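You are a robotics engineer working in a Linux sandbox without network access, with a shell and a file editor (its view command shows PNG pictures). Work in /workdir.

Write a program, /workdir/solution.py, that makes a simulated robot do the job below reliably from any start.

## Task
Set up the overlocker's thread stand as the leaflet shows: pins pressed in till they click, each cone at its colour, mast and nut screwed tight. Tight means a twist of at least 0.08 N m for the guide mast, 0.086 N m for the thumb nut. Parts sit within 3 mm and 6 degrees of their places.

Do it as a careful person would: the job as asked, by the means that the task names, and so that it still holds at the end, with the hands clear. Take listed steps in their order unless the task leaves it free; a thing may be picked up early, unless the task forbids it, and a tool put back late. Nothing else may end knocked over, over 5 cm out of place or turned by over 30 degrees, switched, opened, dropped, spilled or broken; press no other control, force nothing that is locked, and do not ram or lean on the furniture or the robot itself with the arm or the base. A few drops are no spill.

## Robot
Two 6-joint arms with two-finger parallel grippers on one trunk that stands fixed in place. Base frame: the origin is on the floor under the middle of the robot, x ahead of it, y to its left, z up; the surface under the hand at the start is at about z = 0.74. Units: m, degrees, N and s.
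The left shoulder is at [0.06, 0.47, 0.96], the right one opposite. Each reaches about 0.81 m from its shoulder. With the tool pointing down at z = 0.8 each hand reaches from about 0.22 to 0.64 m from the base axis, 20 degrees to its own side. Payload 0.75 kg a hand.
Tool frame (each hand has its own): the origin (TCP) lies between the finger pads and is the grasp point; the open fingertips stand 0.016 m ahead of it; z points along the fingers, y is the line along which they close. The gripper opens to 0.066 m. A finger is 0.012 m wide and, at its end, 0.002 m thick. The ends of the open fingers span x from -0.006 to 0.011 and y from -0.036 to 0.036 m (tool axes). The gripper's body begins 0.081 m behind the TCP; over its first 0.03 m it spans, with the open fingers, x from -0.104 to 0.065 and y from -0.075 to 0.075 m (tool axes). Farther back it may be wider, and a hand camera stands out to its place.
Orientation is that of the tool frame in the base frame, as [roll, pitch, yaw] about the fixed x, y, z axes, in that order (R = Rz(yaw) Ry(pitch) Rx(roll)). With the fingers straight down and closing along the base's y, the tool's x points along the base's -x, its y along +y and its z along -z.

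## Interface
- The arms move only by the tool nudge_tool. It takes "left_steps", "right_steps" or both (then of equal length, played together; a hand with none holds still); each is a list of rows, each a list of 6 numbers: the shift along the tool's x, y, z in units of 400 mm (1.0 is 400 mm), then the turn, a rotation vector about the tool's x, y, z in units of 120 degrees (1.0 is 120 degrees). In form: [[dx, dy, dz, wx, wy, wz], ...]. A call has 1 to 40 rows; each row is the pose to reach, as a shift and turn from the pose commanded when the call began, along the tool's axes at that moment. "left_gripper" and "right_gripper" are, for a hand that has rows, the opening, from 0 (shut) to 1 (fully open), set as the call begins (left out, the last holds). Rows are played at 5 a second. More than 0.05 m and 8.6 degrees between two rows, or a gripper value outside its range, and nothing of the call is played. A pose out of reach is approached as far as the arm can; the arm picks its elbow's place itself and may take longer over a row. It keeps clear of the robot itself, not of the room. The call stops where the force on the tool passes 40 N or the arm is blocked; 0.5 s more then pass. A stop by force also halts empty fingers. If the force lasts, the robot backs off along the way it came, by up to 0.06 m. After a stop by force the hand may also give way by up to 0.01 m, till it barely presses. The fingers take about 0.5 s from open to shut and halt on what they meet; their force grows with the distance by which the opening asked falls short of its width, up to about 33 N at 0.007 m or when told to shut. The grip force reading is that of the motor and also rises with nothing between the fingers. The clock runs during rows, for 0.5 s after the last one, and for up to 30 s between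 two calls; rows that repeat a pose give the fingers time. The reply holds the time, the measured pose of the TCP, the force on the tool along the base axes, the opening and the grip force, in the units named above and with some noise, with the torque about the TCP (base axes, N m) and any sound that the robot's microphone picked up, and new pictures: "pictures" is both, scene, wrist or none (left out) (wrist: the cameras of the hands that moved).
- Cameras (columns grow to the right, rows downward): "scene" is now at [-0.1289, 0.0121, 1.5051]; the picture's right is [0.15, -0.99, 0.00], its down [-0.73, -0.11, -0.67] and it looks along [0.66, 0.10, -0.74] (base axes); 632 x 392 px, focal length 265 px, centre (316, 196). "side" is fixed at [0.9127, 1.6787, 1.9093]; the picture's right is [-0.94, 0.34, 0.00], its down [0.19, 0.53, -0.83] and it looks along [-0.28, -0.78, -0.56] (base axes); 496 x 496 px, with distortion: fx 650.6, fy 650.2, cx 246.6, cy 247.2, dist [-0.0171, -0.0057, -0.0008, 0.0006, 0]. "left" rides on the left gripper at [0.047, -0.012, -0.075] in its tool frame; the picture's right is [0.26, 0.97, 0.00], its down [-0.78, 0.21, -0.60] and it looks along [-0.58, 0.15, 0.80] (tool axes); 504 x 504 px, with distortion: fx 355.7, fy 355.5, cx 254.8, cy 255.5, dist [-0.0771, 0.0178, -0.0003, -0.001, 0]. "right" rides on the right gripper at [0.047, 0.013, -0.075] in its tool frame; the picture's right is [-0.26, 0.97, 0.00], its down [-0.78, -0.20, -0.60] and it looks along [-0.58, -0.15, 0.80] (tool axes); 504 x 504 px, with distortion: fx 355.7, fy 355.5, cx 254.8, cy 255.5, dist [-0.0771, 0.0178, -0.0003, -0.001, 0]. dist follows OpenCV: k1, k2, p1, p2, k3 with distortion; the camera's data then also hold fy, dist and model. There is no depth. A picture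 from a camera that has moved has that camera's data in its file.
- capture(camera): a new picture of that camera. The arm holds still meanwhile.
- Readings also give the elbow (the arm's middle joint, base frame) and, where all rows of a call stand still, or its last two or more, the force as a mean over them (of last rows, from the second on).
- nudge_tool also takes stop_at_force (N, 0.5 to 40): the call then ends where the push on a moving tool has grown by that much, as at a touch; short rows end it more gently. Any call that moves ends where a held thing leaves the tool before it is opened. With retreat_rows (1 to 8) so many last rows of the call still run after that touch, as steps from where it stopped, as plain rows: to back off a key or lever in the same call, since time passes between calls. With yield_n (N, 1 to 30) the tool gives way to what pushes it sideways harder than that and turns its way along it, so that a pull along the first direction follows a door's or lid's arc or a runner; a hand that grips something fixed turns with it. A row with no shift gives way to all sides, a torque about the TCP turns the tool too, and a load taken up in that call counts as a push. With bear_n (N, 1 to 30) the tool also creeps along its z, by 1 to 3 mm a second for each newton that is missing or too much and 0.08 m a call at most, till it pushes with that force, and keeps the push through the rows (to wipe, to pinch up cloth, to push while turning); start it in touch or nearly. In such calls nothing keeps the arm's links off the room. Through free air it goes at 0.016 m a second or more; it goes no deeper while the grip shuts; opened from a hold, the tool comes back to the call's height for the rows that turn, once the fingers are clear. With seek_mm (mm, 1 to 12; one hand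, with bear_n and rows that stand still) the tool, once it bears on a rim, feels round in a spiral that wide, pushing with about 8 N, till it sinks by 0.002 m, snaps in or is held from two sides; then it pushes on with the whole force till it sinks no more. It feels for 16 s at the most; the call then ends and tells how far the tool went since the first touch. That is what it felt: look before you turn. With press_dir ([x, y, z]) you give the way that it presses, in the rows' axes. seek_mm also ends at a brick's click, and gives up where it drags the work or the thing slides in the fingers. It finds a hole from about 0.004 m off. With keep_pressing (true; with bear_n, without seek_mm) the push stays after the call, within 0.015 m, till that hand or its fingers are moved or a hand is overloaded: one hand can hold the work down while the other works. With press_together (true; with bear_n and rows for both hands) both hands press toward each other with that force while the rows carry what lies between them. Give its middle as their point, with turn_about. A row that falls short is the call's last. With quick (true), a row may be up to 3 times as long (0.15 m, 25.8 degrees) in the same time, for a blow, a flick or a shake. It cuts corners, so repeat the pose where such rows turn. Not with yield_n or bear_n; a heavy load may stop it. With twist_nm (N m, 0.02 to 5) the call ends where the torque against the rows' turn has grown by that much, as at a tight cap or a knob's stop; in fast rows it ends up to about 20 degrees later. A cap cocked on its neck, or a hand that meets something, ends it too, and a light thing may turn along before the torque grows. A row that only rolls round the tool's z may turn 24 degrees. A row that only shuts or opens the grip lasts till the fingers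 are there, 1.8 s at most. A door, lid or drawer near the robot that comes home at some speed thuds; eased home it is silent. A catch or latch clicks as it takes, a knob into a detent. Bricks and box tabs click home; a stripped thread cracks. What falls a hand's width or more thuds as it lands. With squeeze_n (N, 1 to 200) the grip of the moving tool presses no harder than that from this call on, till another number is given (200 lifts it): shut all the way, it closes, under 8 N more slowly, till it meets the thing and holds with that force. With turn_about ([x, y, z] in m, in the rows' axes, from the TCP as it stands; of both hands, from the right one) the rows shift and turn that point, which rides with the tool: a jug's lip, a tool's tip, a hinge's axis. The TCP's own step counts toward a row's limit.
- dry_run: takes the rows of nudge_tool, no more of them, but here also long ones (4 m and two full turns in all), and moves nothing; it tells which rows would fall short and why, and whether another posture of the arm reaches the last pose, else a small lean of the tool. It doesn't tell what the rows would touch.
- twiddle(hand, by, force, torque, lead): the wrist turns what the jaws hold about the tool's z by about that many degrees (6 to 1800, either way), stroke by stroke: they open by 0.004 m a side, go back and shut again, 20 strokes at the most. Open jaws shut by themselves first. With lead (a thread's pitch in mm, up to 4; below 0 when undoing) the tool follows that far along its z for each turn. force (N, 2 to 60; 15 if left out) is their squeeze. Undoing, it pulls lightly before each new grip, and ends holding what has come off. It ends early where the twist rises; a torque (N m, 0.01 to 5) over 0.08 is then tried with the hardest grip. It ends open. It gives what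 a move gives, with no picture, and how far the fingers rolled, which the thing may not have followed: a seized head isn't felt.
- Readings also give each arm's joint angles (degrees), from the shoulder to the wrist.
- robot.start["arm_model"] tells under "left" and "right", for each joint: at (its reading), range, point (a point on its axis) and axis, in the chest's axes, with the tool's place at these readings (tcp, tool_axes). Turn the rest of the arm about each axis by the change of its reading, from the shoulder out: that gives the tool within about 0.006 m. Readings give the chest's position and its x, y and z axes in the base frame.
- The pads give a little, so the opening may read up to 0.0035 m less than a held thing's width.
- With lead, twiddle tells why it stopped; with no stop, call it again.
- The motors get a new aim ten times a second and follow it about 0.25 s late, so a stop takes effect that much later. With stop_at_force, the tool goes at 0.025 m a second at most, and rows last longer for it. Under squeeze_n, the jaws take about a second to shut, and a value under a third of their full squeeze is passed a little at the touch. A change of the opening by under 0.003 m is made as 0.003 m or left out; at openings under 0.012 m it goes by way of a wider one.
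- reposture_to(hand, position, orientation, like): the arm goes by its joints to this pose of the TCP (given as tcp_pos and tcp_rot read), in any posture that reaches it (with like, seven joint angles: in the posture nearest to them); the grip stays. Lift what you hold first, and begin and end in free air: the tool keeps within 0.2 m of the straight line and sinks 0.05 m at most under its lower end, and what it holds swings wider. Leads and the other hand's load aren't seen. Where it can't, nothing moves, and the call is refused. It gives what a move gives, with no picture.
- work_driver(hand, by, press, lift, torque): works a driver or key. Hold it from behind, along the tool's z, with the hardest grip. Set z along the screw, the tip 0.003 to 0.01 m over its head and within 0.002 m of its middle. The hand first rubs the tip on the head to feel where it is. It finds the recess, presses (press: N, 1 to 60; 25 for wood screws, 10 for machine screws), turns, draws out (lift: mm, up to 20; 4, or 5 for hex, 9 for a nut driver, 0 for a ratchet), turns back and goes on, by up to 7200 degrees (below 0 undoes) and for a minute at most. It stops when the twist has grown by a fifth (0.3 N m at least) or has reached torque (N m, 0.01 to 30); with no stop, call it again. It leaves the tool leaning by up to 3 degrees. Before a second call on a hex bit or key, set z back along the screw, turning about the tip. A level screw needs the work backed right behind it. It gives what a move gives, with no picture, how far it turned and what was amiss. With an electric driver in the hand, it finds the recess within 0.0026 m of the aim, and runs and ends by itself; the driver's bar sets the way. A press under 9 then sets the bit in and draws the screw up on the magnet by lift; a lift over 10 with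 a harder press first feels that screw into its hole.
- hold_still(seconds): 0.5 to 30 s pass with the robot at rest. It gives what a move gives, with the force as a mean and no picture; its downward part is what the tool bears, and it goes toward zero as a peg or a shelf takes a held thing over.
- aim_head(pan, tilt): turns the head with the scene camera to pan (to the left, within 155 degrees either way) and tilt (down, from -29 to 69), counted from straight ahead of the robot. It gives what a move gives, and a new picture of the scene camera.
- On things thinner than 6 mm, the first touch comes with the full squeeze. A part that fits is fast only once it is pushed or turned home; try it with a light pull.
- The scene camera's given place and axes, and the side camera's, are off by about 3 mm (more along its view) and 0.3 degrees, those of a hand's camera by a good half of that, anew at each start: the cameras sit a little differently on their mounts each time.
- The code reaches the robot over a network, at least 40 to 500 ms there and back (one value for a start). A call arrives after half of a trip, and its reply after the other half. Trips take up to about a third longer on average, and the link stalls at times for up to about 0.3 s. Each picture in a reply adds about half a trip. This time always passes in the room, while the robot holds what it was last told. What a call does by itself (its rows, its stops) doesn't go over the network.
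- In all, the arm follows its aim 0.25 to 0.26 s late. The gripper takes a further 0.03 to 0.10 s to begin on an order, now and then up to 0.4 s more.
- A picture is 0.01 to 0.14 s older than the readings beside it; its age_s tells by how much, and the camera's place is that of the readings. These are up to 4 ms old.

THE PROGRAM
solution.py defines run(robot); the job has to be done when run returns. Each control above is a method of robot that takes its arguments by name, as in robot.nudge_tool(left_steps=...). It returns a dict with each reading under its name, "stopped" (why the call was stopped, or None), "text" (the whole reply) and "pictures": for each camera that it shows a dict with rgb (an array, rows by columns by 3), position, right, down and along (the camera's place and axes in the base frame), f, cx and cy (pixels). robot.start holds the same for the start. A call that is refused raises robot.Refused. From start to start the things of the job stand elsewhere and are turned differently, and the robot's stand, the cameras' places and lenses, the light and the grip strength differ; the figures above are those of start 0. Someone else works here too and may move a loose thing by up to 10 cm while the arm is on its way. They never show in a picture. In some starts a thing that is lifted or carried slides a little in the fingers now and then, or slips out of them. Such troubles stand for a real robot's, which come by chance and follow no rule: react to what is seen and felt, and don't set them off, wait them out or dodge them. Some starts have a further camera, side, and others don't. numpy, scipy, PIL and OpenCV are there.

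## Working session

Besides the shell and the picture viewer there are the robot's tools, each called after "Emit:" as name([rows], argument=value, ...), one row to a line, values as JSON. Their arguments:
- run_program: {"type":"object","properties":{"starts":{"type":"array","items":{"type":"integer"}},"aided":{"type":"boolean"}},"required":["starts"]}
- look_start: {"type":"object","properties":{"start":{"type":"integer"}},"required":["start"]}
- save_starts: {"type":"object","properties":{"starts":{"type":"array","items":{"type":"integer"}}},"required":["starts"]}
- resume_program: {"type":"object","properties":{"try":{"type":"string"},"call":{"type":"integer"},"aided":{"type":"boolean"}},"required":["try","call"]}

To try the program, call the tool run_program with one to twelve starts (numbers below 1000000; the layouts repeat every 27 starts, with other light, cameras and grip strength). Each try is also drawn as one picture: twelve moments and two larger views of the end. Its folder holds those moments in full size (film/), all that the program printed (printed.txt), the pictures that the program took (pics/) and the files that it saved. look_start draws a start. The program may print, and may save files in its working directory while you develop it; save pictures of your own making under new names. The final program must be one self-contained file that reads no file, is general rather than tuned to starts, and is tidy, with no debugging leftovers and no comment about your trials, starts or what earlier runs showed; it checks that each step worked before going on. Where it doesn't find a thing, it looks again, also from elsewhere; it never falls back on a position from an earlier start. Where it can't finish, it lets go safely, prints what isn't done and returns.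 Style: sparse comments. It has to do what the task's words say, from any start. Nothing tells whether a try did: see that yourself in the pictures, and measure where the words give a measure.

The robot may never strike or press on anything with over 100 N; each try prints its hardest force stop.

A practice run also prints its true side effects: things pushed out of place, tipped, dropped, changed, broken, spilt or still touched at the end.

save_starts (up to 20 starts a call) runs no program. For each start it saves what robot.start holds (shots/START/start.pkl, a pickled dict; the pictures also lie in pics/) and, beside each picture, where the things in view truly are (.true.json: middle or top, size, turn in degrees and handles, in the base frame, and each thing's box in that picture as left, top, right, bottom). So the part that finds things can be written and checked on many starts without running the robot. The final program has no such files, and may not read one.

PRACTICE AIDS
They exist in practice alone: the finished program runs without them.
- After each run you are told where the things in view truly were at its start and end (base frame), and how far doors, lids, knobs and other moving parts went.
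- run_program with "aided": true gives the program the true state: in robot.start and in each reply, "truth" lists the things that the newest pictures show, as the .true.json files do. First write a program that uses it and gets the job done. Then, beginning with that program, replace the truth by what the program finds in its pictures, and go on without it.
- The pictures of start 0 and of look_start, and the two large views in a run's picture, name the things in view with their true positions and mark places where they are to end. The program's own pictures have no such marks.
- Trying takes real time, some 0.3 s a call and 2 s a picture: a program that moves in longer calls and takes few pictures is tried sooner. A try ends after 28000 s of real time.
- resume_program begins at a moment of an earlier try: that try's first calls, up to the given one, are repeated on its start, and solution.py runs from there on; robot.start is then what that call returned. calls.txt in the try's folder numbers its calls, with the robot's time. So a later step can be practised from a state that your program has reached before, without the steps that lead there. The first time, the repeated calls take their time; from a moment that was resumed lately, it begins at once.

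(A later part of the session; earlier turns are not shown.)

```bash
cd /workdir && cat src/i_handle.py
```

```text
# ---------------------------------------------------------------- picking and placing


class Handler(Room):
    """Picks parts up and sets them down."""

    def choose(self, part, target, arms=None):
        """The cheapest way to take a part to a target pose: cost, arm and grip."""
        how, best = HANDLING[part.kind], (np.inf, None, None)
        pose = part.pose.moved(UP * 0.004 * part.lying)
        for arm in arms or self.arms:
            here, there = self.space(arm, touch=[part], alone=True), self.space(arm, without=[part], alone=True)
            for cost, grip in sorted(grips(part), key=first):
                if cost < best[0]:
                    extra, tool = best_turn(here, part.kind, grip, pose, how.lift)
                    if target and cost + extra < best[0]:
                        extra += best_turn(there, part.kind, grip, target, how.drop + 0.02)[0]
                    if cost + extra < best[0]:
                        best = cost + extra, arm, pose.inv() @ tool
        return best

    def choose_end(self, pin):
        """A pin is alike at both ends, so one that lies may be stood up either way."""
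        cost, pose = self.choose(pin, None)[0], pin.pose
        pin.pose = pose @ Pose(UP * LENGTH["pin"], rx(np.pi))
        if cost < self.choose(pin, None)[0] + 2:
            pin.pose = pose

    def post(self, arm, points, other=None, opening=OPEN, without=(), pitch=45 * RAD, distance=0.19):
        """Takes a hand to where its camera sees the points well. Returns whether there is such a place."""
        screens = np.vstack([self.balls(*without), self.other_balls(arm)])
        pose = self.space(arm).viewpoint(points, distance, opening, screens, other, pitch)
        if pose:
            self.move(arm, pose, opening)
        return bool(pose)

    def post_watcher(self, arm, point, across):
        """Lets the other hand watch a point that the arm works at, across the line from an eye. Returns that hand, or None."""
        near = [p for p in self.parts if p is arm.held or p.kind == "guide" or norm((p.pose.p - point)[:2]) < 0.012]
        points, watcher = point + np.outer([-0.005, 0.005, 0.015], UP), self.other(arm)
        return watcher if self.post(watcher, points, across, OPEN, [self.base, *near], 30 * RAD) else None

    def grasp(self, arm, part, grip, squeeze):
        """Looks at a part from near by, and shuts the fingers on it."""
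        how, width, views = HANDLING[part.kind], part.width(grip(PAD)[2]), []
        ready = grip.moved(-grip.axis * APPROACH)
        self.go_home(self.other(arm))
        if part.kind in (*RODS, "guide") or part.fallen:
            points = part.pose(np.linspace(grip(PAD), grip(PAD) - UP * min(0.04, how.height), 3))
            if self.post(arm, points, (part.pose @ ready)(arm.mount.p), OPEN, [part], 35 * RAD):
                views += self.look(arm)
        self.move(arm, part.pose @ ready, np.clip(width + 0.012, how.opening, OPEN))
        views += self.look(arm)
        fit = locate(part, views, 0.01)
        note("pick", part, arm.name, "tilt", round(np.arccos(-grip.axis[2] * 0.99999) / RAD), fit and (fit.count, round(fit.share, 2), part.pose.to(fit.pose)[:3] * 1e3, against(self, part, fit.pose)), part.colour and share_of(views, part.colour, part.pose(np.outer([0.02, 0.035, 0.05], UP))))  #D
        keep(self, "pick", part, views, fit)  #D
        if not fit or fit.share < 0.45 or not part.has_colour(views):
            raise Trouble(f"the {part} is not where it was")
        part.pose = fit.pose
        tool = part.pose @ grip
        if part.lying:
            tool.p[2] += max(TABLE + 0.001 - tool(FINGER)[:, 2].min(), 0)
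        self.close_in(arm, tool)
        self.grip(arm, 0, 15 if squeeze < 8 else 7, squeeze_n=squeeze)
        note("  gripped", arm.opening, self.reply[arm.name + "_grasp_force"], (arm.pose()(PAD) - tool(PAD)) * 1e3)  #D
        if abs(arm.opening + 0.001 - width) > 0.004:
            self.release(arm, how.opening)
            raise Trouble(f"the {part} is not in the fingers")
        arm.held, arm.hold = part, arm.pose().inv() @ part.pose
        arm.hold.p[1] -= arm.hold(grip(PAD))[1]

    def pick(self, arm, part, grip):
        how = HANDLING[part.kind]
        self.grasp(arm, part, grip, how.squeeze)
        self.line(arm, arm.pose().moved((part.pose.axis if part.kind in RODS and not part.fallen else UP) * how.lift), 0.008)

    def stand_up(self, mast):
        """Takes the lying mast near its top, so loosely that it swings upright as it is lifted, and stands it on the table."""
        options, heading = [], np.arctan2(mast.pose.axis[1], mast.pose.axis[0])
        for arm in self.arms:
            space = self.space(arm, touch=[mast], alone=True)
            for neck, way, tilt, cant, share in product((0.145, 0.18), (0, np.pi), range(-56, 57, 8), range(-30, 31, 10), (0, 0.5, 1)):
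                point, R = mast.pose(UP * neck) - UP * 0.001, tool_axes(heading + way, tilt * RAD)
                tool = Pose(point, turn(mast.pose.axis * cant * RAD) @ R) @ Pose(-PAD)
                top = Pose(point + share * (mast.pose.p - point) + UP * (neck + 0.02), R) @ Pose(-PAD)
                cost = space.cost([tool, tool @ Pose(-UP * APPROACH), top], 0.036) + 3 * (R[:, 0] @ mast.pose.axis > 0) + 30 * neck
                options.append((cost + (tilt / 30) ** 2 + (cant / 15) ** 2 + abs(share - 0.5), arm, neck, tool, top))
        cost, arm, neck, tool, top = min(options, key=first)
        note("stand up", mast, round(cost, 1), arm.name, round(np.arccos(-tool.axis[2] * 0.99999) / RAD), round(np.arcsin(tool.R[2, 1]) / RAD))  #D
        if cost == np.inf:
            self.make_room(mast)
            raise Trouble("the fallen mast can't be taken up")
        self.grasp(arm, mast, mast.pose.inv() @ tool, 4)
        if self.line(arm, top, 0.005):
            self.line(arm, top, 0.005)
        self.grip(arm, 0, 7, squeeze_n=200)
        mast.pose = Pose(arm.pose()(PAD) - UP * neck)
        arm.hold = arm.pose().inv() @ mast.pose
        watcher = self.other(arm)
        posted = self.post(watcher, mast.pose(np.outer([0, 0.04, 0.09], UP)), arm.camera().p, OPEN, [mast], 25 * RAD, 0.25)
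        if self.measure_hold(arm, self.glance(arm, [arm, posted and watcher])).share < 0.4:
            raise Trouble("the mast is not to be seen in the fingers")
        self.put_away(arm)

    def tip_up(self, part):
        """Takes a lying holder or nut by its side and sets it on its rim, so steeply that it falls on its foot.

        One that is upside down is taken near its foot, and has to be tipped twice."""
        how, pose, options = HANDLING[part.kind], part.pose.moved(UP * 0.004), []
        height, tilts = how.height, np.r_[-80:-44:5, 45:101:5]
        if pose.lean > 150 * RAD:
            height, tilts = {"holder": 0.0015, "nut": 0.009}[part.kind], np.r_[-150:-119:5, 120:161:5]
        for arm in self.arms:
            space = self.space(arm, touch=[part], alone=True)
            for tilt in tilts:
                lean = max(tilt - 55, -35 - tilt, 0)
                grip = Pose(UP * height, tool_axes(0, tilt * RAD)) @ Pose(-PAD)
                cost, tool = best_turn(space, part.kind, grip, pose, how.lift)
                options.append((cost + (lean / 20) ** 2, arm, tool, lean * RAD))
        cost, arm, tool, lean = min(options, key=first)
        note("tip", round(cost, 1), arm.name, round(lean / RAD), tool and tool.axis)  #D
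        if cost == np.inf:
            self.make_room(part)
            raise Trouble(f"the fallen {part} can't be taken up")
        self.pick(arm, part, grip := pose.inv() @ tool)
        rim = level(grip.axis) * PROFILES[part.kind][0][1]
        self.lay_down(arm, part.pose @ Pose(rim, turn(cross(unit(rim), UP) * lean)) @ Pose(-rim))
        fit = locate(part, views := self.look(arm), 0.025)
        note("  tipped", fit and (fit.count, round(fit.share, 2), (fit.pose.p - part.pose.p) * 1e3, against(self, part, fit.pose)))  #D
        if not fit or fit.share < 0.45 or part.kind == "nut" and nut_pose(part, fit.pose, views, 0).lean > 9 * RAD:
            raise Trouble(f"the {part} has not come to stand")
        part.pose = fit.pose

    def close_in(self, arm, tool, point=PAD):
        for back in (0.022, 0.009):
            self.line(arm, tool.moved(-tool.axis * back), 0.008)
        if self.creep(arm, point, tool(point), tool.axis) < -0.004:
            self.line(arm, tool.moved(-tool.axis * APPROACH))
            raise Trouble("something is in the fingers' way")

    def release(self, arm, opening):
        arm.held = None
        self.grip(arm, max(opening, arm.opening + 0.008), 3)
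        tool = arm.pose()
        self.line(arm, tool.moved(-tool.axis * APPROACH))

    def anchor(self, view, arm, kind):
        """A hand's view of the arm's work, shifted so that it sees the seat for a kind of part in its known place."""
        eye = view.arm
        if eye is not arm:
            side = np.sign(arm.pose().inv()(eye.camera().p)[1])
            view = view.without(arm.pose()((FINGER[:12] + [0, arm.opening / 2, 0]) * [1, side, 1]), 0.001)
        model = {"guide": mast_model, "nut": stud_model}.get(kind)
        pose = self.base.pose @ Pose(STUD) if model else self.base.pose
        clear = view.without(arm.held.balls()[:, :3], 0.004) if arm.held and kind != "guide" else view
        fit = Fit(model or self.unhidden(self.base), [clear], pose, np.r_[[0.0015] * 3, [0.001] * 3], (6, 3, 2.5))
        note("    anchor", view.arm.name, fit.count, round(fit.share, 2), (fit.pose.p - pose.p) * 1e3)  #D
        if fit.count > 12 and fit.share > 0.3:
            eye.drift = pose @ fit.pose.inv()
        if eye.drift:
            view.pose, view.anchored = eye.drift @ view.pose, True
        return view

    def peek(self, arm):
        """The hand steps aside to see past the part that it holds. Returns the views that it gets."""
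        tool, space, load = arm.pose(), self.space(arm), arm.held.balls(arm.hold)
        sides = [tool.moved(tool.R @ [-0.012, y, 0] * [1, 1, 0] + UP * 0.005) for y in (-0.045, 0.045)]
        cost, side = min([(space.cost([side], arm.opening) + max(0.01 - space.gap(arm.solve(side), arm.opening, load), 0) * 1e3, side)
                          for side in sides if arm.solve(side) is not None], key=first, default=(np.inf, None))
        note("  peek", round(cost, 1))  #D
        if cost > 20:
            return []
        self.line(arm, side)
        view = self.glance(arm, [arm], arm.held.kind)[0].without(arm.held.balls()[:, :3], 0.005)
        self.line(arm, tool)
        return [view]

    def glance(self, arm, eyes, kind=None):
        return [self.anchor(view, arm, kind) for view in self.look(*filter(None, eyes))]

    def measure_hold(self, arm, views):
        """Finds how the held part lies in the fingers: it may have slid, or swung about their closing line."""
        part, tool, views = arm.held, arm.pose(), [view.carried(arm) for view in views]
        pivot = tool.R[:, 1]
        about, step = swing(part.pose, tool(PAD), pivot), 0.001 / max(HANDLING[part.kind].height, 0.04)
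        changes = lattice((about, 8 * step, step), (slide(unit(cross(pivot, UP))), 0.003, 0.001),
                          (Z, 0.008, 0.002), (slide(pivot), 0.002, 0.001))

        def fitted(guess):
            return Fit(part.model, views, guess, np.r_[[0.003] * 3, [0.05] * 3], (4, 3, 2.5))

        fit, moved = fitted(part.pose), fitted(search(part.model, views, part.pose, changes)[0])
        fit = moved if moved.count > 1.04 * fit.count else fit
        if fit.share < 0.5:
            note("  held?", fit.count, round(fit.share, 2))  #D
            guesses = [Pose(tool(PAD), turn(pivot * a)) @ Pose(-tool(PAD)) @ part.pose for a in np.arange(-96, 97, 4) * RAD]
            found = [search(part.model, views, guess, lattice((swing(guess, tool(PAD), pivot), 2 * RAD, step),
                                                              (slide(guess.axis), 0.024, 0.003),
                                                              (slide(cross(pivot, guess.axis)), 0.004, 0.002))) for guess in guesses]
            wide = fitted(search(part.model, views, max(found, key=lambda f: f[1])[0], changes)[0])
            fit = wide if wide.share > max(0.45, 1.3 * fit.share) and wide.count > fit.count else fit
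        note("  held", fit.count, round(fit.share, 2), part.pose.to(fit.pose)[:3] * 1e3, part.pose.to(fit.pose)[3:] / RAD, against(self, part, fit.pose))  #D
        keep(self, "held", part, views, fit)  #D
        if fit.share > 0.35:
            part.pose, arm.hold = fit.pose, tool.inv() @ fit.pose
        return fit

    def measure_lean(self, arm, pin, views):
        """A pin has some play in its hole."""
        views = [view.without(arm.held.balls()[:, :3], 0.005) for view in views] + self.peek(arm)
        model, leans = pin.above(0.016), lattice((ROLL, 0.05, 0.008), (PITCH, 0.05, 0.008))
        upright = Pose(pin.pose.p, self.base.pose.R)
        fit = Fit(model, views, search(model, views, upright, leans)[0], np.r_[[0.0003] * 3, [0.03] * 3], (3, 2.5))
        note("  lean", fit.count, round(fit.share, 2), fit.doubt[3:5] / RAD, upright.to(fit.pose)[3:5] / RAD, against(self, pin, fit.pose))  #D
        keep(self, "lean", pin, views, fit)  #D
        if fit.count <= 12:
            raise Trouble("the pin is not to be seen")
        return fit.pose

    def bring(self, arm, target, height):
        """Carries the held part to a height over the target, and returns the target turned to suit the hand."""
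        space = self.space(arm, alone=True)
        space.least = 0.002
        cost, tool = best_turn(space, arm.held.kind, arm.hold.inv(), target, height)
        if cost == np.inf:
            raise Trouble(f"the {arm.held} can't be brought to its place")
        self.move(arm, tool.moved(UP * height))
        return tool @ arm.hold

    def thread(self, arm, seat, pin=None):
        """Lowers the held part into or over its place, far enough to be guided by it.

        Returns the seat's pose and the hand that has watched."""
        part, kind, how = arm.held, arm.held.kind, HANDLING[arm.held.kind]
        target = self.bring(arm, self.base.pose @ seat, how.drop + 0.022)
        entry, tries = target.moved(UP * how.drop), 0
        watcher = self.post_watcher(arm, entry.p, arm.camera().p)

        def over(height):
            self.line(arm, entry.moved(UP * height) @ arm.hold.inv(), 0.008)

        for _ in range(7):
            views = self.glance(arm, [arm, watcher], kind)
            if watcher and not any(view.anchored for view in views):
                raise Trouble(f"the place of the {part} is not where it was")
            if self.measure_hold(arm, views).share < 0.25:
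                part.slot = None
                raise Trouble(f"the {part} is not to be seen in the fingers")
            if part.pose.lean > 15 * RAD:
                raise Trouble(f"the {part} has swung in the fingers")
            if part.pose.lean > 4 * RAD:
                over(0.022)
                continue
            if pin:
                entry.p = self.measure_lean(arm, pin, views)(UP * 0.09)
            elif kind == "guide" and not views[0].anchored:
                self.peek(arm)
                self.measure_hold(arm, views := self.glance(arm, [arm, watcher], kind))
            blind = kind == "mast" or kind == "pin" and not shown(views[0], part.pose.p)
            if watcher and (blind or tries) and self.post_watcher(arm, entry.p, views[1].pose.p):
                views += self.glance(arm, [watcher], kind)
                if blind and level(views[1].pose.p - entry.p) @ level(views[2].pose.p - entry.p) < 0.8:
                    del views[0]
                self.measure_hold(arm, views)
            over(0.012)
            if self.enter(arm, watcher, entry.p + rz(2.4 * tries) @ [0.0007 * np.sqrt(max(tries - 1, 0)), 0, 0]):
                return target, watcher
            tries += 1
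            self.hover(arm, entry.p)
        raise Trouble(f"the {part} won't go into its place")

    def hover(self, arm, entry):
        """Lifts the held part straight up till it is clear of the entry."""
        self.line(arm, arm.pose().moved(UP * (entry[2] + 0.022 - arm.held.pose.p[2])), 0.008)

    def enter(self, arm, watcher, entry):
        """Feels whether the held part's foot gets past the entry, then looks that it has not just given way in the fingers."""
        part = arm.held
        depth = self.creep(arm, arm.hold.p, entry, -UP, 0.004, part.kind != "cone")
        note("  try", (part.pose.p - entry) * 1e3, arm.force)  #D
        if not 0.0027 < depth < 0.011:
            return False
        if part.kind in ("pin", "cone"):
            return True
        self.shift(arm, UP * (depth - min(HANDLING[part.kind].drop - 0.005, 0.009)), 3)
        self.measure_hold(arm, self.glance(arm, [arm, watcher], part.kind))
        note("  in", (part.pose.p - entry) * 1e3, arm.force)  #D
        return entry[2] - part.pose.p[2] > 0.0035

    def lower(self, arm, target):
        """Lowers the held part to the target."""
        self.line(arm, arm.pose().moved(target.p + UP * 0.009 - arm.held.pose.p), 0.006, learn=False)
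        self.creep(arm, arm.hold.p, target.p + UP * 0.001, -UP, fine=arm.held.kind == "cone")
        note("  down", (arm.held.pose.p - target.p) * 1e3, arm.force)  #D

    def plan_aside(self, part, target, keep_off=False):
        """The best free spot on the table from which a part can be taken to the target: cost, arm, grip and spot."""
        home, best = part.pose, (np.inf, None, None, None)
        for yaw in target.yaw + np.array([0, -0.8, 0.8]) if part.kind == "guide" else [home.yaw]:
            points, room = self.spots(part, yaw, keep_off)
            rough = (np.maximum(0.04 - room, 0) / 0.012) ** 2
            rough += (np.maximum(np.min([norm((points - arm.shoulder)[:, :2]) for arm in self.arms], 0) - 0.56, 0) / 0.02) ** 2
            for place in home.p, target.p:
                shoulder = min((arm.shoulder for arm in self.arms), key=lambda shoulder: norm(shoulder - place))
                rough += (np.maximum(abs(norm((points - shoulder)[:, :2]) - 0.44) - 0.1, 0) / 0.06) ** 2
            for _ in range(20):
                if rough.min(initial=np.inf) < best[0]:
                    k = np.argmin(rough)
                    spot = Pose(points[k], rz(yaw))
                    cost, arm, grip = self.choose(part, spot)
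                    part.pose = spot
                    cost += 0.5 * rough[k] + self.choose(part, target)[0]
                    part.pose, best = home, min(best, (cost, arm, grip, spot), key=first)
                    rough[norm(points - spot.p) < 0.04] = np.inf
        return best

    def set_aside(self, part, cost, arm, grip, spot):
        note("aside", part, round(cost, 1), arm and arm.name, spot and spot.p)  #D
        if cost == np.inf:
            raise Trouble(f"there is no free spot for the {part}")
        self.pick(arm, part, grip)
        self.put_down(arm, spot)

    def make_room(self, part):
        """Sets aside the nearest neighbour, since it may keep the hand from the part."""
        balls, round_it = part.balls()[:, :3], norm((GRID - part.middle)[..., :2]) < 0.22
        near = [(norm(p.balls()[:, None, :3] - balls).min(), p) for p in self.loose() if p is not part and p.kind not in RODS]
        for gap, other in sorted(near, key=first):
            if gap < 0.12 and (plan := self.plan_aside(other, other.target(self.base.pose), round_it))[0] < np.inf:
                return self.set_aside(other, *plan)

    def put_down(self, arm, spot):
        part = arm.held
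        spot = self.bring(arm, spot, 0.025)
        watcher = self.post_watcher(arm, spot.p + UP * 0.02, arm.camera().p) if part.kind in RODS else None
        for height in (0.016, 0.008) if watcher else (0.008,):
            self.measure_hold(arm, self.glance(arm, [arm, watcher]) if watcher else self.look(arm))
            self.line(arm, spot.moved(UP * height) @ arm.hold.inv(), 0.008)
        self.creep(arm, arm.hold.p, spot.p + UP * 0.001, -UP)
        self.release(arm, HANDLING[part.kind].opening)
        part.pose = flat(*part.pose.p[:2], part.pose.yaw)

    def nearest_spot(self, arm):
        """The nearest spot for the held part that is free and handy, or None."""
        part, options = arm.held, []
        space, (points, room) = self.space(arm, alone=True), self.spots(part, part.pose.yaw)
        rough = 10 * norm(points - part.pose.p) + (np.maximum(0.05 - room, 0) / 0.015) ** 2
        rough += 30 * np.maximum(norm((points - arm.shoulder)[:, :2]) - 0.56, 0)
        if part.kind in RODS:
            rough += 30 * np.maximum(norm(points - self.other(arm).shoulder) - 0.85, 0)
        for k in np.argsort(rough)[:400:8]:
            spot = Pose(points[k], rz(part.pose.yaw))
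            options.append((rough[k] + best_turn(space, part.kind, arm.hold.inv(), spot, 0.025)[0], spot))
        cost, spot = min(options, key=first, default=(np.inf, None))
        note("put away", part, round(cost, 1), spot and spot.p)  #D
        return spot if cost < np.inf else None

    def put_away(self, arm):
        """Stands the held part on the table. One that has swung too far for that is laid down as it hangs."""
        self.go_home(self.other(arm))
        if spot := self.nearest_spot(arm):
            return self.put_down(arm, spot)
        balls = arm.held.balls()
        self.lay_down(arm, flat(*balls[:, :2].mean(0), arm.held.pose.yaw, (balls[:, 2] - balls[:, 3]).min()))

    def lay_down(self, arm, pose):
        """Sets the held part on the table as if it had this pose, and lets it settle."""
        part, arm.hold = arm.held, arm.pose().inv() @ pose
        if not (spot := self.nearest_spot(arm)):
            raise Trouble(f"there is no free spot for the {part}")
        self.lower(arm, self.bring(arm, spot, 0.025))
        self.release(arm, HANDLING[part.kind].opening)
        part.pose = flat(*part.pose.p[:2], part.pose.yaw)

    def drag(self, goal):
        """Pulls the base by its stud toward a point, if possible along the line on which the fingers close."""
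        start, best = self.base.pose(STUD + UP * 0.008), (np.inf, None, None, None)
        shift = (goal - start) * [1, 1, 0]
        for arm in self.arms:
            space = self.space(arm, touch=[self.base], alone=True)
            for share, skew, tilt in product((1, 0.6, 0.3), range(-90, 91, 15), range(-30, 51, 5)):
                tool = Pose(start, tool_axes(arm.heading(start) + skew * RAD, tilt * RAD)) @ Pose(-PAD)
                along = tool.R[:, 1] @ unit(shift)
                cost = pull_cost(arm, start, shift * share) + (tilt / 35) ** 2 - 3 * along ** 2 + 15 - 12 * share
                if cost < best[0]:
                    poses = [tool.moved(-tool.axis * APPROACH)] + [tool.moved(shift * share * k) for k in np.linspace(0, 1.05, 5)]
                    best = min(best, (cost + space.cost(poses, 0.03), arm, tool, shift * share), key=first)
        cost, arm, tool, shift = best
        note("drag", round(cost, 1), arm and arm.name, shift, tool and round(np.arccos(-tool.axis[2] * 0.9999) / RAD))  #D
        if cost == np.inf:
            raise Trouble("the base's stud is out of reach")
        self.go_home(self.other(arm))
        self.move(arm, tool.moved(-tool.axis * APPROACH), 0.03)
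        if not self.base_in_place(self.look(arm)):
            raise Trouble("the base is not where it was")
        self.close_in(arm, tool)
        self.grip(arm, 0, 6, squeeze_n=200)
        tool = arm.pose()
        self.haul(arm, shift)
        self.set_base(dragged(self.base.pose, (arm.pose().p - tool.p) * [1, 1, 0])[-1])
        self.relax(arm)
        self.release(arm, 0.03)

    def haul(self, arm, shift):
        """Draws the hand in steadily, with the soft waist led ahead as far as keeps the hand on its line."""
        tool, way, q = arm.pose(), unit(shift), arm.q
        across, n = cross(way, UP), int(norm(shift) / 0.009) + 1
        lead = -4.2 * RAD * arm.side * (way @ rz(arm.heading(tool.p))[:, 1])
        for shares in np.linspace(0, 1, 8 * n + 1)[1:].reshape(n, 8):
            path = [arm.solve(tool.moved((shift + 0.009 * way) * share - 0.004 * UP), q) for share in shares]
            if any(q is None for q in path) or self.play({arm: [q - arm.lag(q, 0) + lead * np.eye(6)[0] for q in path]}):
                break
            q, off = path[-1], (arm.pose().p - tool.p) @ across
            note("    haul", round((arm.pose().p - tool.p) @ way * 1e3), round(off * 1e3), round(lead / RAD, 1), arm.force, arm.opening)  #D
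            if abs(off) > 0.015 or arm.opening < 0.003:
                break
            lead = np.clip(lead + 1.2 * arm.side * off, -4.6 * RAD, 4.6 * RAD)

    def relax(self, arm):
        self.play({arm: [arm.q - arm.lag(arm.q, 0)] * 2})
```

```bash
cd /workdir && cat src/j_job.py
```

```text
# ---------------------------------------------------------------- the job

# Height of the grip, width there, opening, squeeze and twist for screwing.
SCREWS = {"mast": (0.1975, 0.021, 0.036, 60, 0.15), "nut": (0.015, 0.03, 0.046, 13, 0.12)}
# After so many turns a part should be tight, so the fingers may be slipping and grip harder.
TURNS = 7
# How much the guide's droop lessens while the nut comes down on it by one turn.
DROOP_PER_TURN = 2.6 * RAD
# How far the guide is set ahead, since the tightening nut takes it along.
LEAD = 1.0 * RAD


class Job(Handler):
    """Takes the leaflet's steps."""

    def shift_base(self):
        """Clears the way and pulls the base to where the arms can work on it from above."""
        for _ in range(6):
            poses, in_way = self.plan_shift()
            note("shift", round(remoteness(self.base.pose, self.arms), 1), poses and round(remoteness(poses[-1], self.arms), 1), [str(p) for p in in_way], self.reply["clock"])  #D
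            if not poses or remoteness(self.base.pose, self.arms) < remoteness(poses[-1], self.arms) + 1.5:
                break
            lane = np.min([off_base(pose, GRID) for pose in poses], 0) < 0.012
            for part in in_way:
                self.set_aside(part, *self.plan_aside(part, part.target(poses[-1]), lane))
            self.drag(poses[-1](STUD))
            self.find_base()
        self.base.fast = True

    def fetch(self, kind):
        """Picks up a part for the open seat that is hardest to serve. Returns the arm that holds it."""
        options = []
        for pin in self.loose("pin"):
            if kind == "pin" and pin.lying:
                self.choose_end(pin)
        for slot, seat in enumerate(SEATS[kind]):
            if slot not in self.seated(kind):
                parts = self.loose(kind, COLOURS[slot] if kind == "cone" else None)
                if not parts:
                    raise Trouble(f"a {kind} is not to be seen")
                options.append(min([(*self.choose(part, self.base.pose @ seat), part, slot, parts) for part in parts], key=first))
        cost, arm, grip, part, slot, parts = max(options, key=first)
        note("fetch", kind, slot, [round(float(cost), 1)], self.reply["clock"])  #D
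        if cost > 5 and (kind not in RODS or cost == np.inf):
            target = self.base.pose @ SEATS[kind][slot]
            handy = min(parts, key=lambda p: self.choose(p, None)[0] + 10 * norm(p.pose.p - target.p))
            plan = self.plan_aside(handy, target)
            if plan[0] + 3 < cost:
                self.set_aside(part := handy, *plan)
                cost, arm, grip = self.choose(part, target)
                note("fetch", kind, slot, [round(float(cost), 1)], self.reply["clock"])  #D
            if cost == np.inf:
                self.make_room(handy)
                raise Trouble(f"no {kind} can be taken to its place")
        self.pick(arm, part, grip)
        part.slot = slot
        return arm

    def mount(self, kind):
        arm = next((arm for arm in self.arms if arm.held), None) or self.fetch(kind)
        part, slot = arm.held, arm.held.slot
        seat = SEATS[kind][slot]
        target, watcher = self.thread(arm, seat, self.seated("pin")[slot] if kind == "holder" else None)
        if kind == "pin":
            part.fast = self.press(arm, arm.hold(UP * HANDLING[kind].height), target.p, 21)
            if not part.fast:
                self.measure_hold(arm, self.glance(arm, [arm, watcher]))
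                if part.pose.p[2] > target.p[2] + 0.007 or part.pose.lean > 4 * RAD:
                    raise Trouble("the pin has jammed")
        elif kind not in SCREWS:
            self.lower(arm, target)
        self.release(arm, HANDLING[kind].opening)
        if not self.sitting(part.put(self.base, slot), self.glance(arm, [arm, watcher], kind)):
            part.seat, part.fast = None, False
            raise Trouble(f"the {part} has not stayed in its place")
        note("  left", part, against(self, part, part.pose))  #D

    def press(self, arm, point, hole, limit):
        """Bears down harder and harder, with a point of the tool steered over the hole. Returns whether something clicked."""
        tool, aim, snaps, lead = arm.pose(), arm.aim, self.snaps, np.zeros(3)
        for force in np.arange(3, 42, 2.5):
            lead[:2] = np.clip(lead[:2] + 0.7 * (hole - arm.pose()(point))[:2], -0.012, 0.012)
            give = arm.jacobian(arm.q, arm.pose().p) @ arm.give(arm.q, -UP * force)
            if self.send({arm: [aim.moved(give[:3] + lead, give[3:])] * 3}):
                break
            note("  press", force, (arm.pose()(point) - np.r_[hole[:2], tool(point)[2]]) * 1e3, lead[:2] * 1e3, arm.force)  #D
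            if self.snaps > snaps or tool.p[2] - arm.pose().p[2] > 0.013 or arm.force[2] > limit:
                break
        self.relax(arm)
        return self.snaps > snaps

    def tamp(self, pin):
        """Presses a pin home from above with the fingertips, when it is too tight for the pads' friction."""
        top, options = pin.pose(UP * 0.09), []
        for arm in self.arms:
            space = self.space(arm, touch=[pin], alone=True)
            for skew, tilt in product(range(-90, 91, 15), range(0, 51, 5)):
                tip = np.array([0.004 + min(tilt, 10) * 0.0003, 0, 0.0158])
                tool = Pose(top, tool_axes(arm.heading(top) + skew * RAD, tilt * RAD)) @ Pose(-tip)
                options.append((space.cost([tool, tool.moved(UP * 0.025)], 0.004) + (tilt / 15) ** 2, arm, tool, tip))
        cost, arm, tool, tip = min(options, key=first)
        note("tamp", round(cost, 1), arm.name, round(np.arccos(-tool.axis[2] * 0.9999) / RAD))  #D
        if cost == np.inf:
            raise Trouble("the pin is out of reach")
        self.go_home(self.other(arm))
        self.move(arm, tool.moved(UP * 0.025), 0.002)
        fit = self.sitting(pin, self.glance(arm, [arm, self.post_watcher(arm, top - UP * 0.02, arm.camera().p)]))
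        if not fit:
            raise Trouble("the pin is not in its hole")
        seen = fit.pose(UP * 0.09)
        home = norm(seen - top) < 0.004
        seen[:2] += 0.3 * (top - seen)[:2]
        self.line(arm, tool.moved(seen - top + UP * 0.012), 0.008)
        self.creep(arm, tip, seen + UP * 0.001, -UP)
        pin.fast = self.press(arm, tip, top, 31) or home and abs(arm.pose()(tip)[2] - top[2]) < 0.0012
        note("  tamped", (arm.pose()(tip) - top) * 1e3, pin.fast)  #D
        self.line(arm, arm.pose().moved(UP * 0.03))
        if not pin.fast:
            raise Trouble("the pin has not clicked")

    def screw(self, part, angle):
        """Turns a part in strokes of the upright hand. It is fast once the twist has stopped two strokes running."""
        height, width, opening, squeeze, twist = SCREWS[part.kind]
        point = part.pose.p + UP * height
        arm = min(self.arms, key=lambda a: norm((point - a.shoulder)[:2]))
        tilt = np.clip((norm((point - arm.shoulder)[:2]) - 0.495) / WRIST, 0, 8 * RAD)
        tool = Pose(point, tool_axes(arm.heading(point), tilt)) @ Pose(-PAD * [0, 1, 1])
        pivot, stops, there = PAD * [0, 1, 1], 0, True
        self.go_home(self.other(arm))
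        self.move(arm, tool.moved(UP * 0.022), OPEN, [part])
        while there and stops < 2 and (angle > RAD or stops):
            swing = 24 * RAD if stops else min(angle / 2, 150 * RAD)
            self.roll(arm, -swing, 24 * RAD, **{arm.name + "_gripper": opening / OPEN})
            miss = arm.pose()(pivot) - point
            if norm(miss[:2]) > 0.002 or not -0.006 < miss[2] < 0.002:
                self.close_in(arm, tool @ Pose(R=rz(-swing)), pivot)
            self.grip(arm, 0, 7, squeeze_n=squeeze + 4 * np.clip(part.turns - TURNS, 0, 5))
            there = abs(arm.opening + 0.001 - width) < 0.004
            if there:
                self.roll(arm, swing, (4 if stops else 10) * RAD, twist_nm=twist)
                stops = stops + 1 if "torque grew" in self.reply["text"] else 0
                angle, part.turns = angle - 2 * swing, part.turns + swing / np.pi
            if stops == 2:
                # At a stop the hand springs back and takes the part along; a short plain turn makes up for it.
                self.roll(arm, 12 * RAD - arm.side * arm.q[5], 2 * RAD)
            note("  stroke", round(swing / RAD), miss * 1e3, arm.opening, self.reply[arm.name + "_moment"][2], round(-arm.side * arm.q[5] / RAD), (arm.pose()(pivot) - point) * 1e3, stops)  #D
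            self.grip(arm, opening, 2)
            stops and self.look(arm) and note("    ", against(self, part, part.pose), [(t["name"][-4:], t["yaw"], t["tilt"]) for t in self.robot.truth if t["name"] in ("guide mast", "thumb nut", "thread guide")])  #D
        part.fast = stops == 2
        self.line(arm, arm.pose().moved(UP * 0.02))
        self.grip(arm, OPEN, 1)
        if not there:
            raise Trouble(f"the {part} is not on its thread")

    def tighten(self, part):
        self.screw(part, 16 * np.pi)
        if not part.fast:
            raise Trouble(f"the {part} does not get tight")

    def sight_guide(self, guide):
        """Looks how far the guide is turned against the base, and how far it droops."""
        points = guide.pose([[x, BAR, GUIDE_TOP] for x in (-0.03, 0, 0.03)])
        others = [p for p in self.parts if p.kind in ("guide", "nut", "mast")]
        for arm in sorted(self.arms, key=lambda arm: norm(arm.shoulder - guide.pose.p)):
            self.go_home(self.other(arm))
            if self.post(arm, points, None, OPEN, others, 55 * RAD, 0.24):
                fit = self.fit_guide(guide, self.look(arm))
                angle = wrap(fit.pose.yaw - self.base.pose.yaw)
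                note("  askew", fit.count, round(fit.share, 2), round(angle / RAD, 1), fit.doubt[3:] / RAD, against(self, guide, fit.pose))  #D
                if fit.share > 0.5:
                    return angle, fit.pose.lean
        raise Trouble("the guide is not to be seen")

    def clamp(self, guide, nut):
        """Screws the nut down bit by bit. It takes the guide along as it meets it, so the guide is set straight in between."""
        swung = False
        for _ in range(32):
            askew, droop = self.sight_guide(guide)
            if nut.fast:
                if abs(askew) > 6 * RAD:
                    print("Not done: the guide is clamped askew.")
                guide.fast = True
                return
            if swung := abs(askew - LEAD) > (10 if droop > 3.5 * RAD else 4 if swung else 1.5) * RAD:
                self.swing_guide(guide)
            else:
                self.screw(nut, 2 * np.pi * np.clip(droop / DROOP_PER_TURN - 1, 0.55, 1.3))
        raise Trouble("the nut does not get tight")

    def swing_guide(self, guide):
        """The fingers go astride the guide's bar and lead it over the cones."""
        target, options = self.base.pose @ SEATS["guide"][0] @ Pose(R=rz(LEAD)), []
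        angle = wrap(target.yaw - guide.pose.yaw)
        poses = [guide.pose.moved(0, UP * a) for a in np.linspace(0, np.clip(angle, -0.8, 0.8), 4)]
        for arm in self.arms:
            space = self.space(arm, touch=[guide], alone=True)
            for x, heading, tilt in product((-0.09, -0.06, -0.03, 0.03, 0.06, 0.09), (0, np.pi), range(-30, 56, 10)):
                grip = Pose((x, BAR, 0.004), tool_axes(heading, tilt * RAD)) @ Pose(-PAD)
                tools = [pose @ grip @ Pose(-UP * back) for pose in poses[::3] for back in (APPROACH, 0)]
                options.append((space.cost(tools, 0.036) + (tilt / 40) ** 2 + 0.06 / abs(x), arm, grip))
        cost, arm, grip = min(options, key=first)
        note("swing", round(cost, 1), arm.name, grip(PAD), round(np.arccos(-grip.axis[2] * 0.9999) / RAD))  #D
        if cost == np.inf:
            raise Trouble("the guide is out of reach")
        self.go_home(self.other(arm))
        self.move(arm, guide.pose @ grip @ Pose(-UP * APPROACH), 0.036)
        self.close_in(arm, guide.pose @ grip)
        self.grip(arm, 0.017, 3, squeeze_n=5)
        for pose in poses[1:]:
            self.line(arm, pose @ grip, 0.004, learn=False)
        for _ in range(6):
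            miss = (pose @ grip)(PAD) - arm.pose()(PAD)
            note("    lead", miss * 1e3, round(miss @ pose.R[:, 1] * 1e3, 1), arm.force, arm.opening)  #D
            if abs(miss @ pose.R[:, 1]) < 0.0007:
                break
            self.shift(arm, 0.8 * miss)
        guide.seat, guide.pose = self.base.pose.inv() @ pose, pose
        self.relax(arm)
        self.release(arm, 0.036)

    def roll(self, arm, angle, step, **options):
        """Rolls the hand about its own axis to an angle of the last joint."""
        by = angle + arm.side * arm.q[5]
        n = int(abs(by) / step) + 1
        return self.send({arm: [arm.aim @ Pose(R=rz(by * min(k / n, 1))) for k in range(1, n + 2)]}, **options)

    def next_step(self):
        """What is to be done next, as words and as a call; None when all is done."""
        if self.clear is None:
            return "find the parts", self.first_look
        for part in self.loose():
            if part.lying and part.kind in ("mast", "holder", "nut") and len(self.free_arms()) == 2:
                return f"stand the {part} up", partial(self.stand_up if part.kind == "mast" else self.tip_up, part)
        if not self.base.fast:
            return "bring the base into reach", self.shift_base
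        for kind, seats in SEATS.items():
            seated = self.seated(kind)
            for part in seated.values():
                if kind == "pin" and not part.fast:
                    return f"press pin {len(seated)} home", partial(self.tamp, part)
            if len(seated) < len(seats):
                return f"put {kind} {len(seated) + 1} of {len(seats)} in its place", partial(self.mount, kind)
            if kind == "mast" and not seated[0].fast:
                return "screw the mast tight", partial(self.tighten, seated[0])
            if kind == "nut" and not (guide := self.seated("guide")[0]).fast:
                return "screw the nut tight", partial(self.clamp, guide, seated[0])
        return None

    def recover(self):
        """Gets the hands free and finds everything anew. An upright rod stays in the hand."""
        self.rise()
        for arm in self.arms:
            if part := arm.held:
                entry = (self.base.pose @ SEATS[part.kind][part.slot or 0])(UP * HANDLING[part.kind].drop)
                if norm((entry - part.pose.p)[:2]) < 0.015 and part.pose.p[2] < entry[2] + 0.015:
                    self.hover(arm, entry)
                if part.kind in RODS and part.slot is not None and not part.fallen:
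                    self.bring(arm, Pose((0.42, 0.38 * arm.side, 0.92)), 0.01)
                    return self.find_base()
                self.put_away(arm)
        if self.clear is not None:
            self.look_round()

    def leave(self):
        """Sets down what is still held, and takes the hands away."""
        for action in [partial(self.put_away, arm) for arm in self.arms if arm.held] + [self.rise] * 2:
            try:
                action()
            except (Trouble, ValueError, self.robot.Refused) as trouble:
                print(f"On leaving: {trouble}.")


def run(robot):
    job, failures, upset = Job(robot), Counter(), False
    while step := job.next_step():
        words, action = step
        try:
            (job.recover if upset else action)()
            upset = False
        except (Trouble, ValueError, robot.Refused) as trouble:
            print(f"Trying to {words}: {trouble}.")
            for arm in job.arms:
                arm.failed.append(arm.pose())
            upset = True
            failures[words] += 1
            if failures[words] > 7:
                print(f"Not done: {words}, and all that follows.")
                break
    job.leave()
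```

```bash
cd /workdir && cat src/f_plan.py; cat src/g_hands.py
```

```text
# ---------------------------------------------------------------- planning

FINGER_PLANES = np.unique(ConvexHull(FINGER).equations.round(6), axis=0)
BODY_CORNERS = np.array([[box[i, 0], box[j, 1], box[k, 2]] for box in BODY for i, j, k in np.ndindex(2, 2, 2)])
HAND_BALLS = np.array([(0, y, -0.086, 0.03) for y in np.linspace(-0.06, 0.06, 5)] + [(0.04, 0, -0.083, 0.036)]
                      + [(x, 0, -0.116, 0.036) for x in (-0.09, -0.05)] + [(0, 0, z, 0.042) for z in (-0.13, -0.17, -0.21)])
FINGER_BALLS = np.array([(0.004, 0.002, 0.008, 0.009), (0.002, 0.006, -0.01, 0.016), (0, 0.014, -0.04, 0.03)])
FINGER_POINTS = np.vstack([FINGER[:-4] + (FINGER[4:] - FINGER[:-4]) * k for k in (0, 0.33, 0.67, 1)])


def hand_points(opening):
    return np.vstack([BODY_CORNERS, *[(FINGER_POINTS + [0, opening / 2, 0]) * [1, side, 1] for side in (1, -1)]])


def off_platform(points):
    return (points - PLATFORM)[:, [0, 2]].max(1)


def arm_balls(arm, q):
    tool, (_, _, elbow, wrist, _, _) = arm.pose(q), arm.chain(q)[1]
    fingers = [(FINGER_BALLS + [0, arm.opening / 2, 0, 0]) * [1, side, 1, 1] for side in (1, -1)]
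    links = np.vstack([np.linspace(wrist, elbow, 8), np.linspace(elbow, arm.shoulder, 6)])
    return np.vstack([placed(tool, np.vstack([HAND_BALLS, *fingers])), np.c_[links, np.full(len(links), 0.05)]])


def crossing(paths):
    """Whether two arms would come close if they ran their paths at once."""
    (a, ours), (b, theirs) = paths.items()
    return any(Space(a, arm_balls(b, theirs[min(k, len(theirs) - 1)])).apart(ours[min(k, len(ours) - 1)], OPEN) < 0.05
               for k in range(max(len(ours), len(theirs))))


def strain(q):
    """The cost of a posture: near full stretch, a straight wrist and the joints' ends, the arm obeys badly."""
    margin = np.minimum(q - JOINT_LOW, JOINT_HIGH - q)[[0, 1, 3, 4, 5]]
    short = np.r_[(62 * RAD - q[2]) / (10 * RAD), (30 * RAD - q[4]) / (8 * RAD),
                  (10 * RAD - margin) / (5 * RAD), q[2] / (8 * RAD) - 17]
    return (np.maximum(short, 0) ** 2).sum() + (q[3] / (60 * RAD)) ** 2 + (q[5] / (200 * RAD)) ** 2


class Space:
    """The room an arm has: balls to keep clear of, and balls that only its fingers may touch."""

    def __init__(self, arm, balls, touch=np.zeros((0, 4))):
        self.arm, self.balls = arm, np.vstack([balls, touch])
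        self.firm, self.least = np.arange(len(self.balls)) < len(balls), 0.004

    def gap(self, q, opening, load=None):
        """The least distance of the hand, the forearm or a load's balls from the table or anything on it."""
        tool = self.arm.pose(q)
        tips = tool.p[2] + (FINGER[:, ::2] @ tool.R[2, ::2]).min() - abs(tool.R[2, 1]) * (opening / 2 + 0.004)
        gaps = [self.apart(q, opening), tool(BODY_CORNERS)[:, 2].min() - TABLE, 3 * (tips - TABLE),
                3 * off_platform(self.arm.chain(q)[0](hand_points(opening))).min()]
        if load is not None:
            load = placed(tool, load[::len(load) // 40 + 1])
            near = self.balls[self.firm & (norm(self.balls[:, :3] - load[:, :3].mean(0)) < 0.18 + self.balls[:, 3])]
            gaps += [(norm(load[:, None, :3] - near[:, :3]) - load[:, 3:] - near[:, 3]).min(initial=1),
                     (np.minimum(load[:, 2] - TABLE, off_platform(load[:, :3])) - load[:, 3]).min()]
        return min(gaps)

    def apart(self, q, opening):
        """The least distance of the hand or the forearm from the balls; the fingers' counts double."""
        tool, (elbow, wrist) = self.arm.pose(q), self.arm.chain(q)[1][2:4]
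        points, radii = self.balls[:, :3], self.balls[:, 3]
        along = np.clip((points - wrist) @ (elbow - wrist) / FOREARM ** 2, 0, 1)
        gaps = [(norm(points - wrist - along[:, None] * (elbow - wrist)) - radii).min() - 0.042]
        p = (points - tool.p) @ tool.R
        near = norm(p + Z[:3] * 0.08) < 0.23 + radii
        if near.any():
            p, r = p[near], radii[near]
            outside = np.maximum(np.abs(p[:, None] - BODY.mean(1)) - (BODY[:, 1] - BODY[:, 0]) / 2, 0)
            p[:, 1] = np.abs(p[:, 1]) - opening / 2
            finger = (p @ FINGER_PLANES[:, :3].T + FINGER_PLANES[:, 3]).max(1) - r
            gaps += [(norm(outside).min(1) - r).min(), 2 * finger[self.firm[near]].min(initial=1)]
        return min(gaps)

    def cost(self, poses, opening):
        """How awkward it is to take these poses one after another; infinite if it can't be done."""
        joints, near = [], None
        for pose in poses:
            joints.append(near := self.arm.solve(pose, near))
            if near is None:
                return np.inf
        gap = min(self.gap(q, opening) for q in joints)
        failed = sum(norm(pose.p - poses[0].p) < 0.12 and norm(pose.to(poses[0])[3:]) < 20 * RAD for pose in self.arm.failed)
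        return max(map(strain, joints)) + (max(0.025 - gap, 0) / 0.008) ** 2 + 3 * failed if gap > self.least else np.inf

    def route(self, goal, opening, load=None):
        """A joint path to the goal pose that keeps clear. With a load the hand keeps its tilt on the way."""
        arm, rng = self.arm, np.random.default_rng(0)
        ends = [arm.q, arm.solve(goal)]
        if ends[1] is None or self.gap(ends[1], opening, load) < 0:
            raise Trouble("a place is out of reach")
        margins = [min(0.8 * g, g - 0.002) for g in (self.gap(q, opening, load) for q in ends)]

        def far(a, b):
            return np.abs(a - b) @ [0.4, 0.4, 0.3, 0.15, 0.15, 0.08]

        def leg(a, b):
            path = arm.sweep(b, a) if load is None else arm.line(arm.pose(b), 0.025, a)
            if path is None or far(path[-1], b) > 0.001:
                return None
            for q in rng.permutation([q for u, v in zip([a] + path, path) for q in ((u + v) / 2, v)]):
                need = min(0.03, *(margin + 0.08 * far(q, end) for margin, end in zip(margins, ends)))
                if q[2] > max(145 * RAD, ends[0][2], ends[1][2]) or self.gap(q, opening, load) < need:
                    return None
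            return path

        def shortened(vias):
            for k in range(len(vias) - 1, 0, -1):
                if path := leg(vias[0], vias[k]):
                    return path + shortened(vias[k:])
            return []

        if path := leg(*ends):
            return path
        trees = [[ends[:1]], [ends[1:]]]
        for k in range(3000):
            side = int(len(trees[0]) > len(trees[1])) if k % 3 else k % 2
            vias = trees[side][int(len(trees[side]) * rng.uniform() ** 2)]
            pose = arm.pose(vias[-1])
            back = level(arm.shoulder - pose.p) * 0.02 + UP * 0.04 - pose.axis * 0.02
            q = arm.solve(pose.moved((back + rng.normal(0, 0.04, 3)) * rng.uniform(0.4, 2), UP * rng.normal(0, min(k / 100, 0.5))))
            if q is not None and strain(q) < max(6, strain(vias[-1])) and leg(vias[-1], q):
                trees[side].append(vias + [q])
                for rest in sorted(trees[1 - side], key=lambda rest: far(rest[-1], q) + 0.1 * len(rest))[:3]:
                    chain = (vias + [q] + rest[::-1])[::1 - 2 * side]
                    if leg(q, rest[-1]) and (path := shortened(chain)) and far(path[-1], ends[1]) < 0.001:
                        return path
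        raise Trouble("there is no clear way")

    def viewpoint(self, points, distance, opening, screens, other=None, pitch=45 * RAD):
        """A tool pose whose camera sees the points past the screens, if possible across the line from another eye."""
        arm, point, options = self.arm, points.mean(0), []
        for heading in arm.heading(point) + np.arange(-90, 91, 15) * RAD:
            for tilt in np.arange(-15, 46, 10) * RAD:
                for far in (1, 1.3, 1.7):
                    pose = arm.aimed(point, heading, tilt, distance * far)
                    q = arm.solve(pose)
                    if q is not None:
                        sight = unit(point - pose(arm.mount.p))
                        cost = 0.3 * strain(q) + 3 * (far - 1) + ((np.arcsin(-sight[2]) - pitch) / (20 * RAD)) ** 2
                        cost += 0.5 * np.abs(q - arm.q).max()
                        options.append((cost + (0 if other is None else 14 * (level(sight) @ level(point - other)) ** 2), q, pose))
        best = np.inf, None
        for cost, q, pose in sorted(options, key=first):
            if cost < best[0] and self.gap(q, opening) > 0.03:
                eye = pose(arm.mount.p)
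                cost += 12 * (hidden(eye, points, screens) | behind_platform(eye, points - 0.02 * UP - eye)).mean()
                best = min(best, (cost, pose), key=first)
        return best[1]


# For each kind: height of the grip, opening before, squeeze, best tilt, lift off its place and way down to its seat.
Handling = namedtuple("Handling", "height opening squeeze tilt lift drop")
HANDLING = {
    "mast": Handling(0.135, 0.036, 200, 45, 0.06, 0.014),
    "pin": Handling(0.074, 0.024, 200, 35, 0.06, 0.014),
    "holder": Handling(0.021, 0.058, 15, 15, 0.03, 0.076),
    "cone": Handling(0.076, 0.066, 14, 25, 0.03, 0.073),
    "guide": Handling(0.008, 0.028, 200, 0, 0.04, 0.024),
    "nut": Handling(0.012, 0.05, 200, 40, 0.03, 0.012),
}
HEADINGS = np.arange(-180, 180, 12) * RAD
APPROACH = 0.045


def grips(part):
    """Ways to hold a part, as (cost, tool pose in the part's axes). One that lies is taken more from its side."""
    how = HANDLING[part.kind]
    spots, tilts = [(UP * how.height, 0.0, 0)], [(((t - how.tilt) / 20) ** 2, t) for t in range(-35, 56, 10)]
    if part.lying:
        tilts = [(((abs(t) - 45) / 25) ** 2 + (t < 0), t) for t in range(-95, 96, 5) if abs(t) > 35]
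    elif part.kind == "holder":
        spots.append((UP * 0.029, 0.0, 4))
        tilts += [(8, 60), (10, 65)]
    elif part.kind == "guide":
        spots = [((0, -0.035, how.height), h * RAD, 0) for h in (90, -90)]
        spots += [((x, BAR, how.height), h * RAD, 2) for x in (-0.021, 0.021) for h in (0, 180)]
        tilts = [((t / 20) ** 2, t) for t in range(-35, 56, 5)]
    return [(cost + extra, Pose(point, tool_axes(heading, tilt * RAD)) @ Pose(-PAD))
            for point, heading, extra in spots for cost, tilt in tilts]


def best_turn(space, kind, grip, pose, rise):
    """The cheapest tool pose for a grip on a part at the pose, which the hand also rises from."""
    best = np.inf, None
    for heading in (0,) if kind == "guide" else HEADINGS:
        tool = pose @ Pose(R=rz(heading)) @ grip
        poses = [tool, tool.moved(-tool.axis * APPROACH), tool.moved(UP * rise)]
        best = min(best, (space.cost(poses, HANDLING[kind].opening), tool), key=first)
    return best
# ---------------------------------------------------------------- moving

class Hands:
    """Plays motions and keeps the arms' state up to date."""

    def __init__(self, robot):
        self.robot = robot
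        self.left, self.right = self.arms = [Arm(name, robot.start) for name in ("left", "right")]
        self.reply, self.snaps = robot.start, 0

    def other(self, arm):
        return self.left if arm is self.right else self.right

    def take(self, reply):
        self.reply = reply
        self.snaps += "snap" in reply["text"]
        for arm in self.arms:
            before = arm.q
            arm.read(reply)
            arm.wound = np.clip(arm.wound - arm.q + before, -arm.band(), arm.band())
            if arm.held:
                arm.held.pose = arm.pose() @ arm.hold

    def send(self, poses, **options):
        """Plays rows to the given commanded poses. Returns whether the call was stopped or fell short."""
        self.take(self.robot.nudge_tool(**{arm.name + "_steps": arm.steps(p) for arm, p in poses.items()}, **options))
        stopped = bool(self.reply["stopped"]) or "out of reach" in self.reply["text"]
        for arm, p in poses.items():
            arm.aim = p[-1]
            if stopped:
                arm.lose_aim()
        if "left the tool" in self.reply["text"] and any(arm.held for arm in poses):
            self.take(self.robot.hold_still(seconds=1.5))
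        for arm in self.arms:
            if arm.held and arm.opening < 0.45 * arm.held.width(HANDLING[arm.held.kind].height):
                part, arm.held = arm.held, None
                part.pose = flat(*part.pose.p[:2], part.pose.yaw)
                raise Trouble(f"the {part} has slipped out of the fingers")
        return stopped

    def play(self, commands, **options):
        """Sends joint commands, a list for each arm. Returns whether it stopped early."""
        poses = {arm: arm.rows(c) for arm, c in commands.items()}
        n = max(map(len, poses.values()))
        poses = {arm: p + p[-1:] * (n - len(p)) for arm, p in poses.items()}
        return any(self.send({arm: p[k:k + 40] for arm, p in poses.items()}, **options) for k in range(0, n, 40))

    def follow(self, paths, learn=True, rest=3, **options):
        """Runs joint paths with sag and friction allowed for."""
        led = {arm: arm.lead(path) for arm, path in paths.items()}
        stopped = self.play({arm: c + c[-1:] * rest for arm, (c, _) in led.items()}, **options)
        for arm, path in paths.items():
            arm.wound = np.where(led[arm][1], 0.9 * arm.way * arm.band(), arm.wound)
            if learn and not stopped:
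                arm.learn(path[-1], led[arm][1])
        return stopped

    def shift(self, arm, by, rows=2):
        """Moves the commanded pose without turning it. How the joints follow shows how far they are wound up."""
        before, arm.wound = arm.q, arm.wound + arm.led_by(by)
        if self.send({arm: [arm.aim.moved(by)] * rows}):
            raise Trouble("the hand was stopped")
        seen = np.clip((arm.q - before) / np.expm1((0.5 + 0.2 * rows) / CREEP), -arm.band(), arm.band())
        arm.wound += (seen - arm.wound) * np.where(abs(arm.q - before) > 0.11 * RAD, 1, 0.5 * (rows > 2))

    def creep(self, arm, point, goal, way, beyond=0.0, fine=False):
        """Leads a point of the tool along a way to the goal and the distance beyond, in steps that each undo the drift of the last.

        It ends early where the point is held up. Returns how far the point is past the goal."""
        owed, patience = 0, 5
        for _ in range(40):
            miss = goal - arm.pose()(point)
            ahead = miss @ way
            drift = miss - way * ahead
            note("      creep", miss * 1e3, round(owed * 1e3, 1), arm.force)  #D
            if ahead + beyond < 0.0005 or owed > 0.004 + max(ahead, 0) or owed > 0.0012 and arm.force[2] > 10:
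                break
            step, rows = min(ahead + beyond, np.clip(0.5 * (ahead - 0.002), 0.002, 0.003)), 2
            if fine and -0.0015 < ahead < 0.0045:
                step, rows = 0.0009, 14
                if patience and 0.0008 < ahead < 0.002 and norm(drift) > 0.0003:
                    step, patience = 0, patience - 1
            self.shift(arm, arm.shift_for(point, 0.9 * drift + way * step, way, 0.5 + 0.2 * rows), rows)
            owed = max(0.9 * owed + step - ahead + (goal - arm.pose()(point)) @ way, 0)
        return (arm.pose()(point) - goal) @ way

    def grip(self, arm, width, wait=4, **options):
        self.send({arm: [arm.aim] * wait}, **{arm.name + "_gripper": min(width / OPEN, 1.0)}, **options)

    def look(self, *arms):
        """Views from the hands' cameras, with the readings of the same moment."""
        self.send({arm: [arm.aim] for arm in arms}, pictures="wrist")
        return [View(self.reply["pictures"][arm.name], arm, self.other(arm)) for arm in arms]

    def regain_aim(self, arm, q):
        """Goes to the joint angles by an absolute command, so that the commanded pose is known again."""
        pose = arm.chain(q)[0]
        self.take(self.robot.reposture_to(hand=arm.name, position=pose.p.tolist(), like=np.insert(q / RAD, 2, 0).tolist(),
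                                          orientation=Rotation.from_matrix(pose.R).as_euler("xyz", degrees=True).tolist()))
        arm.aim, arm.unsure = pose, False
        arm.bias[0] = 0
```

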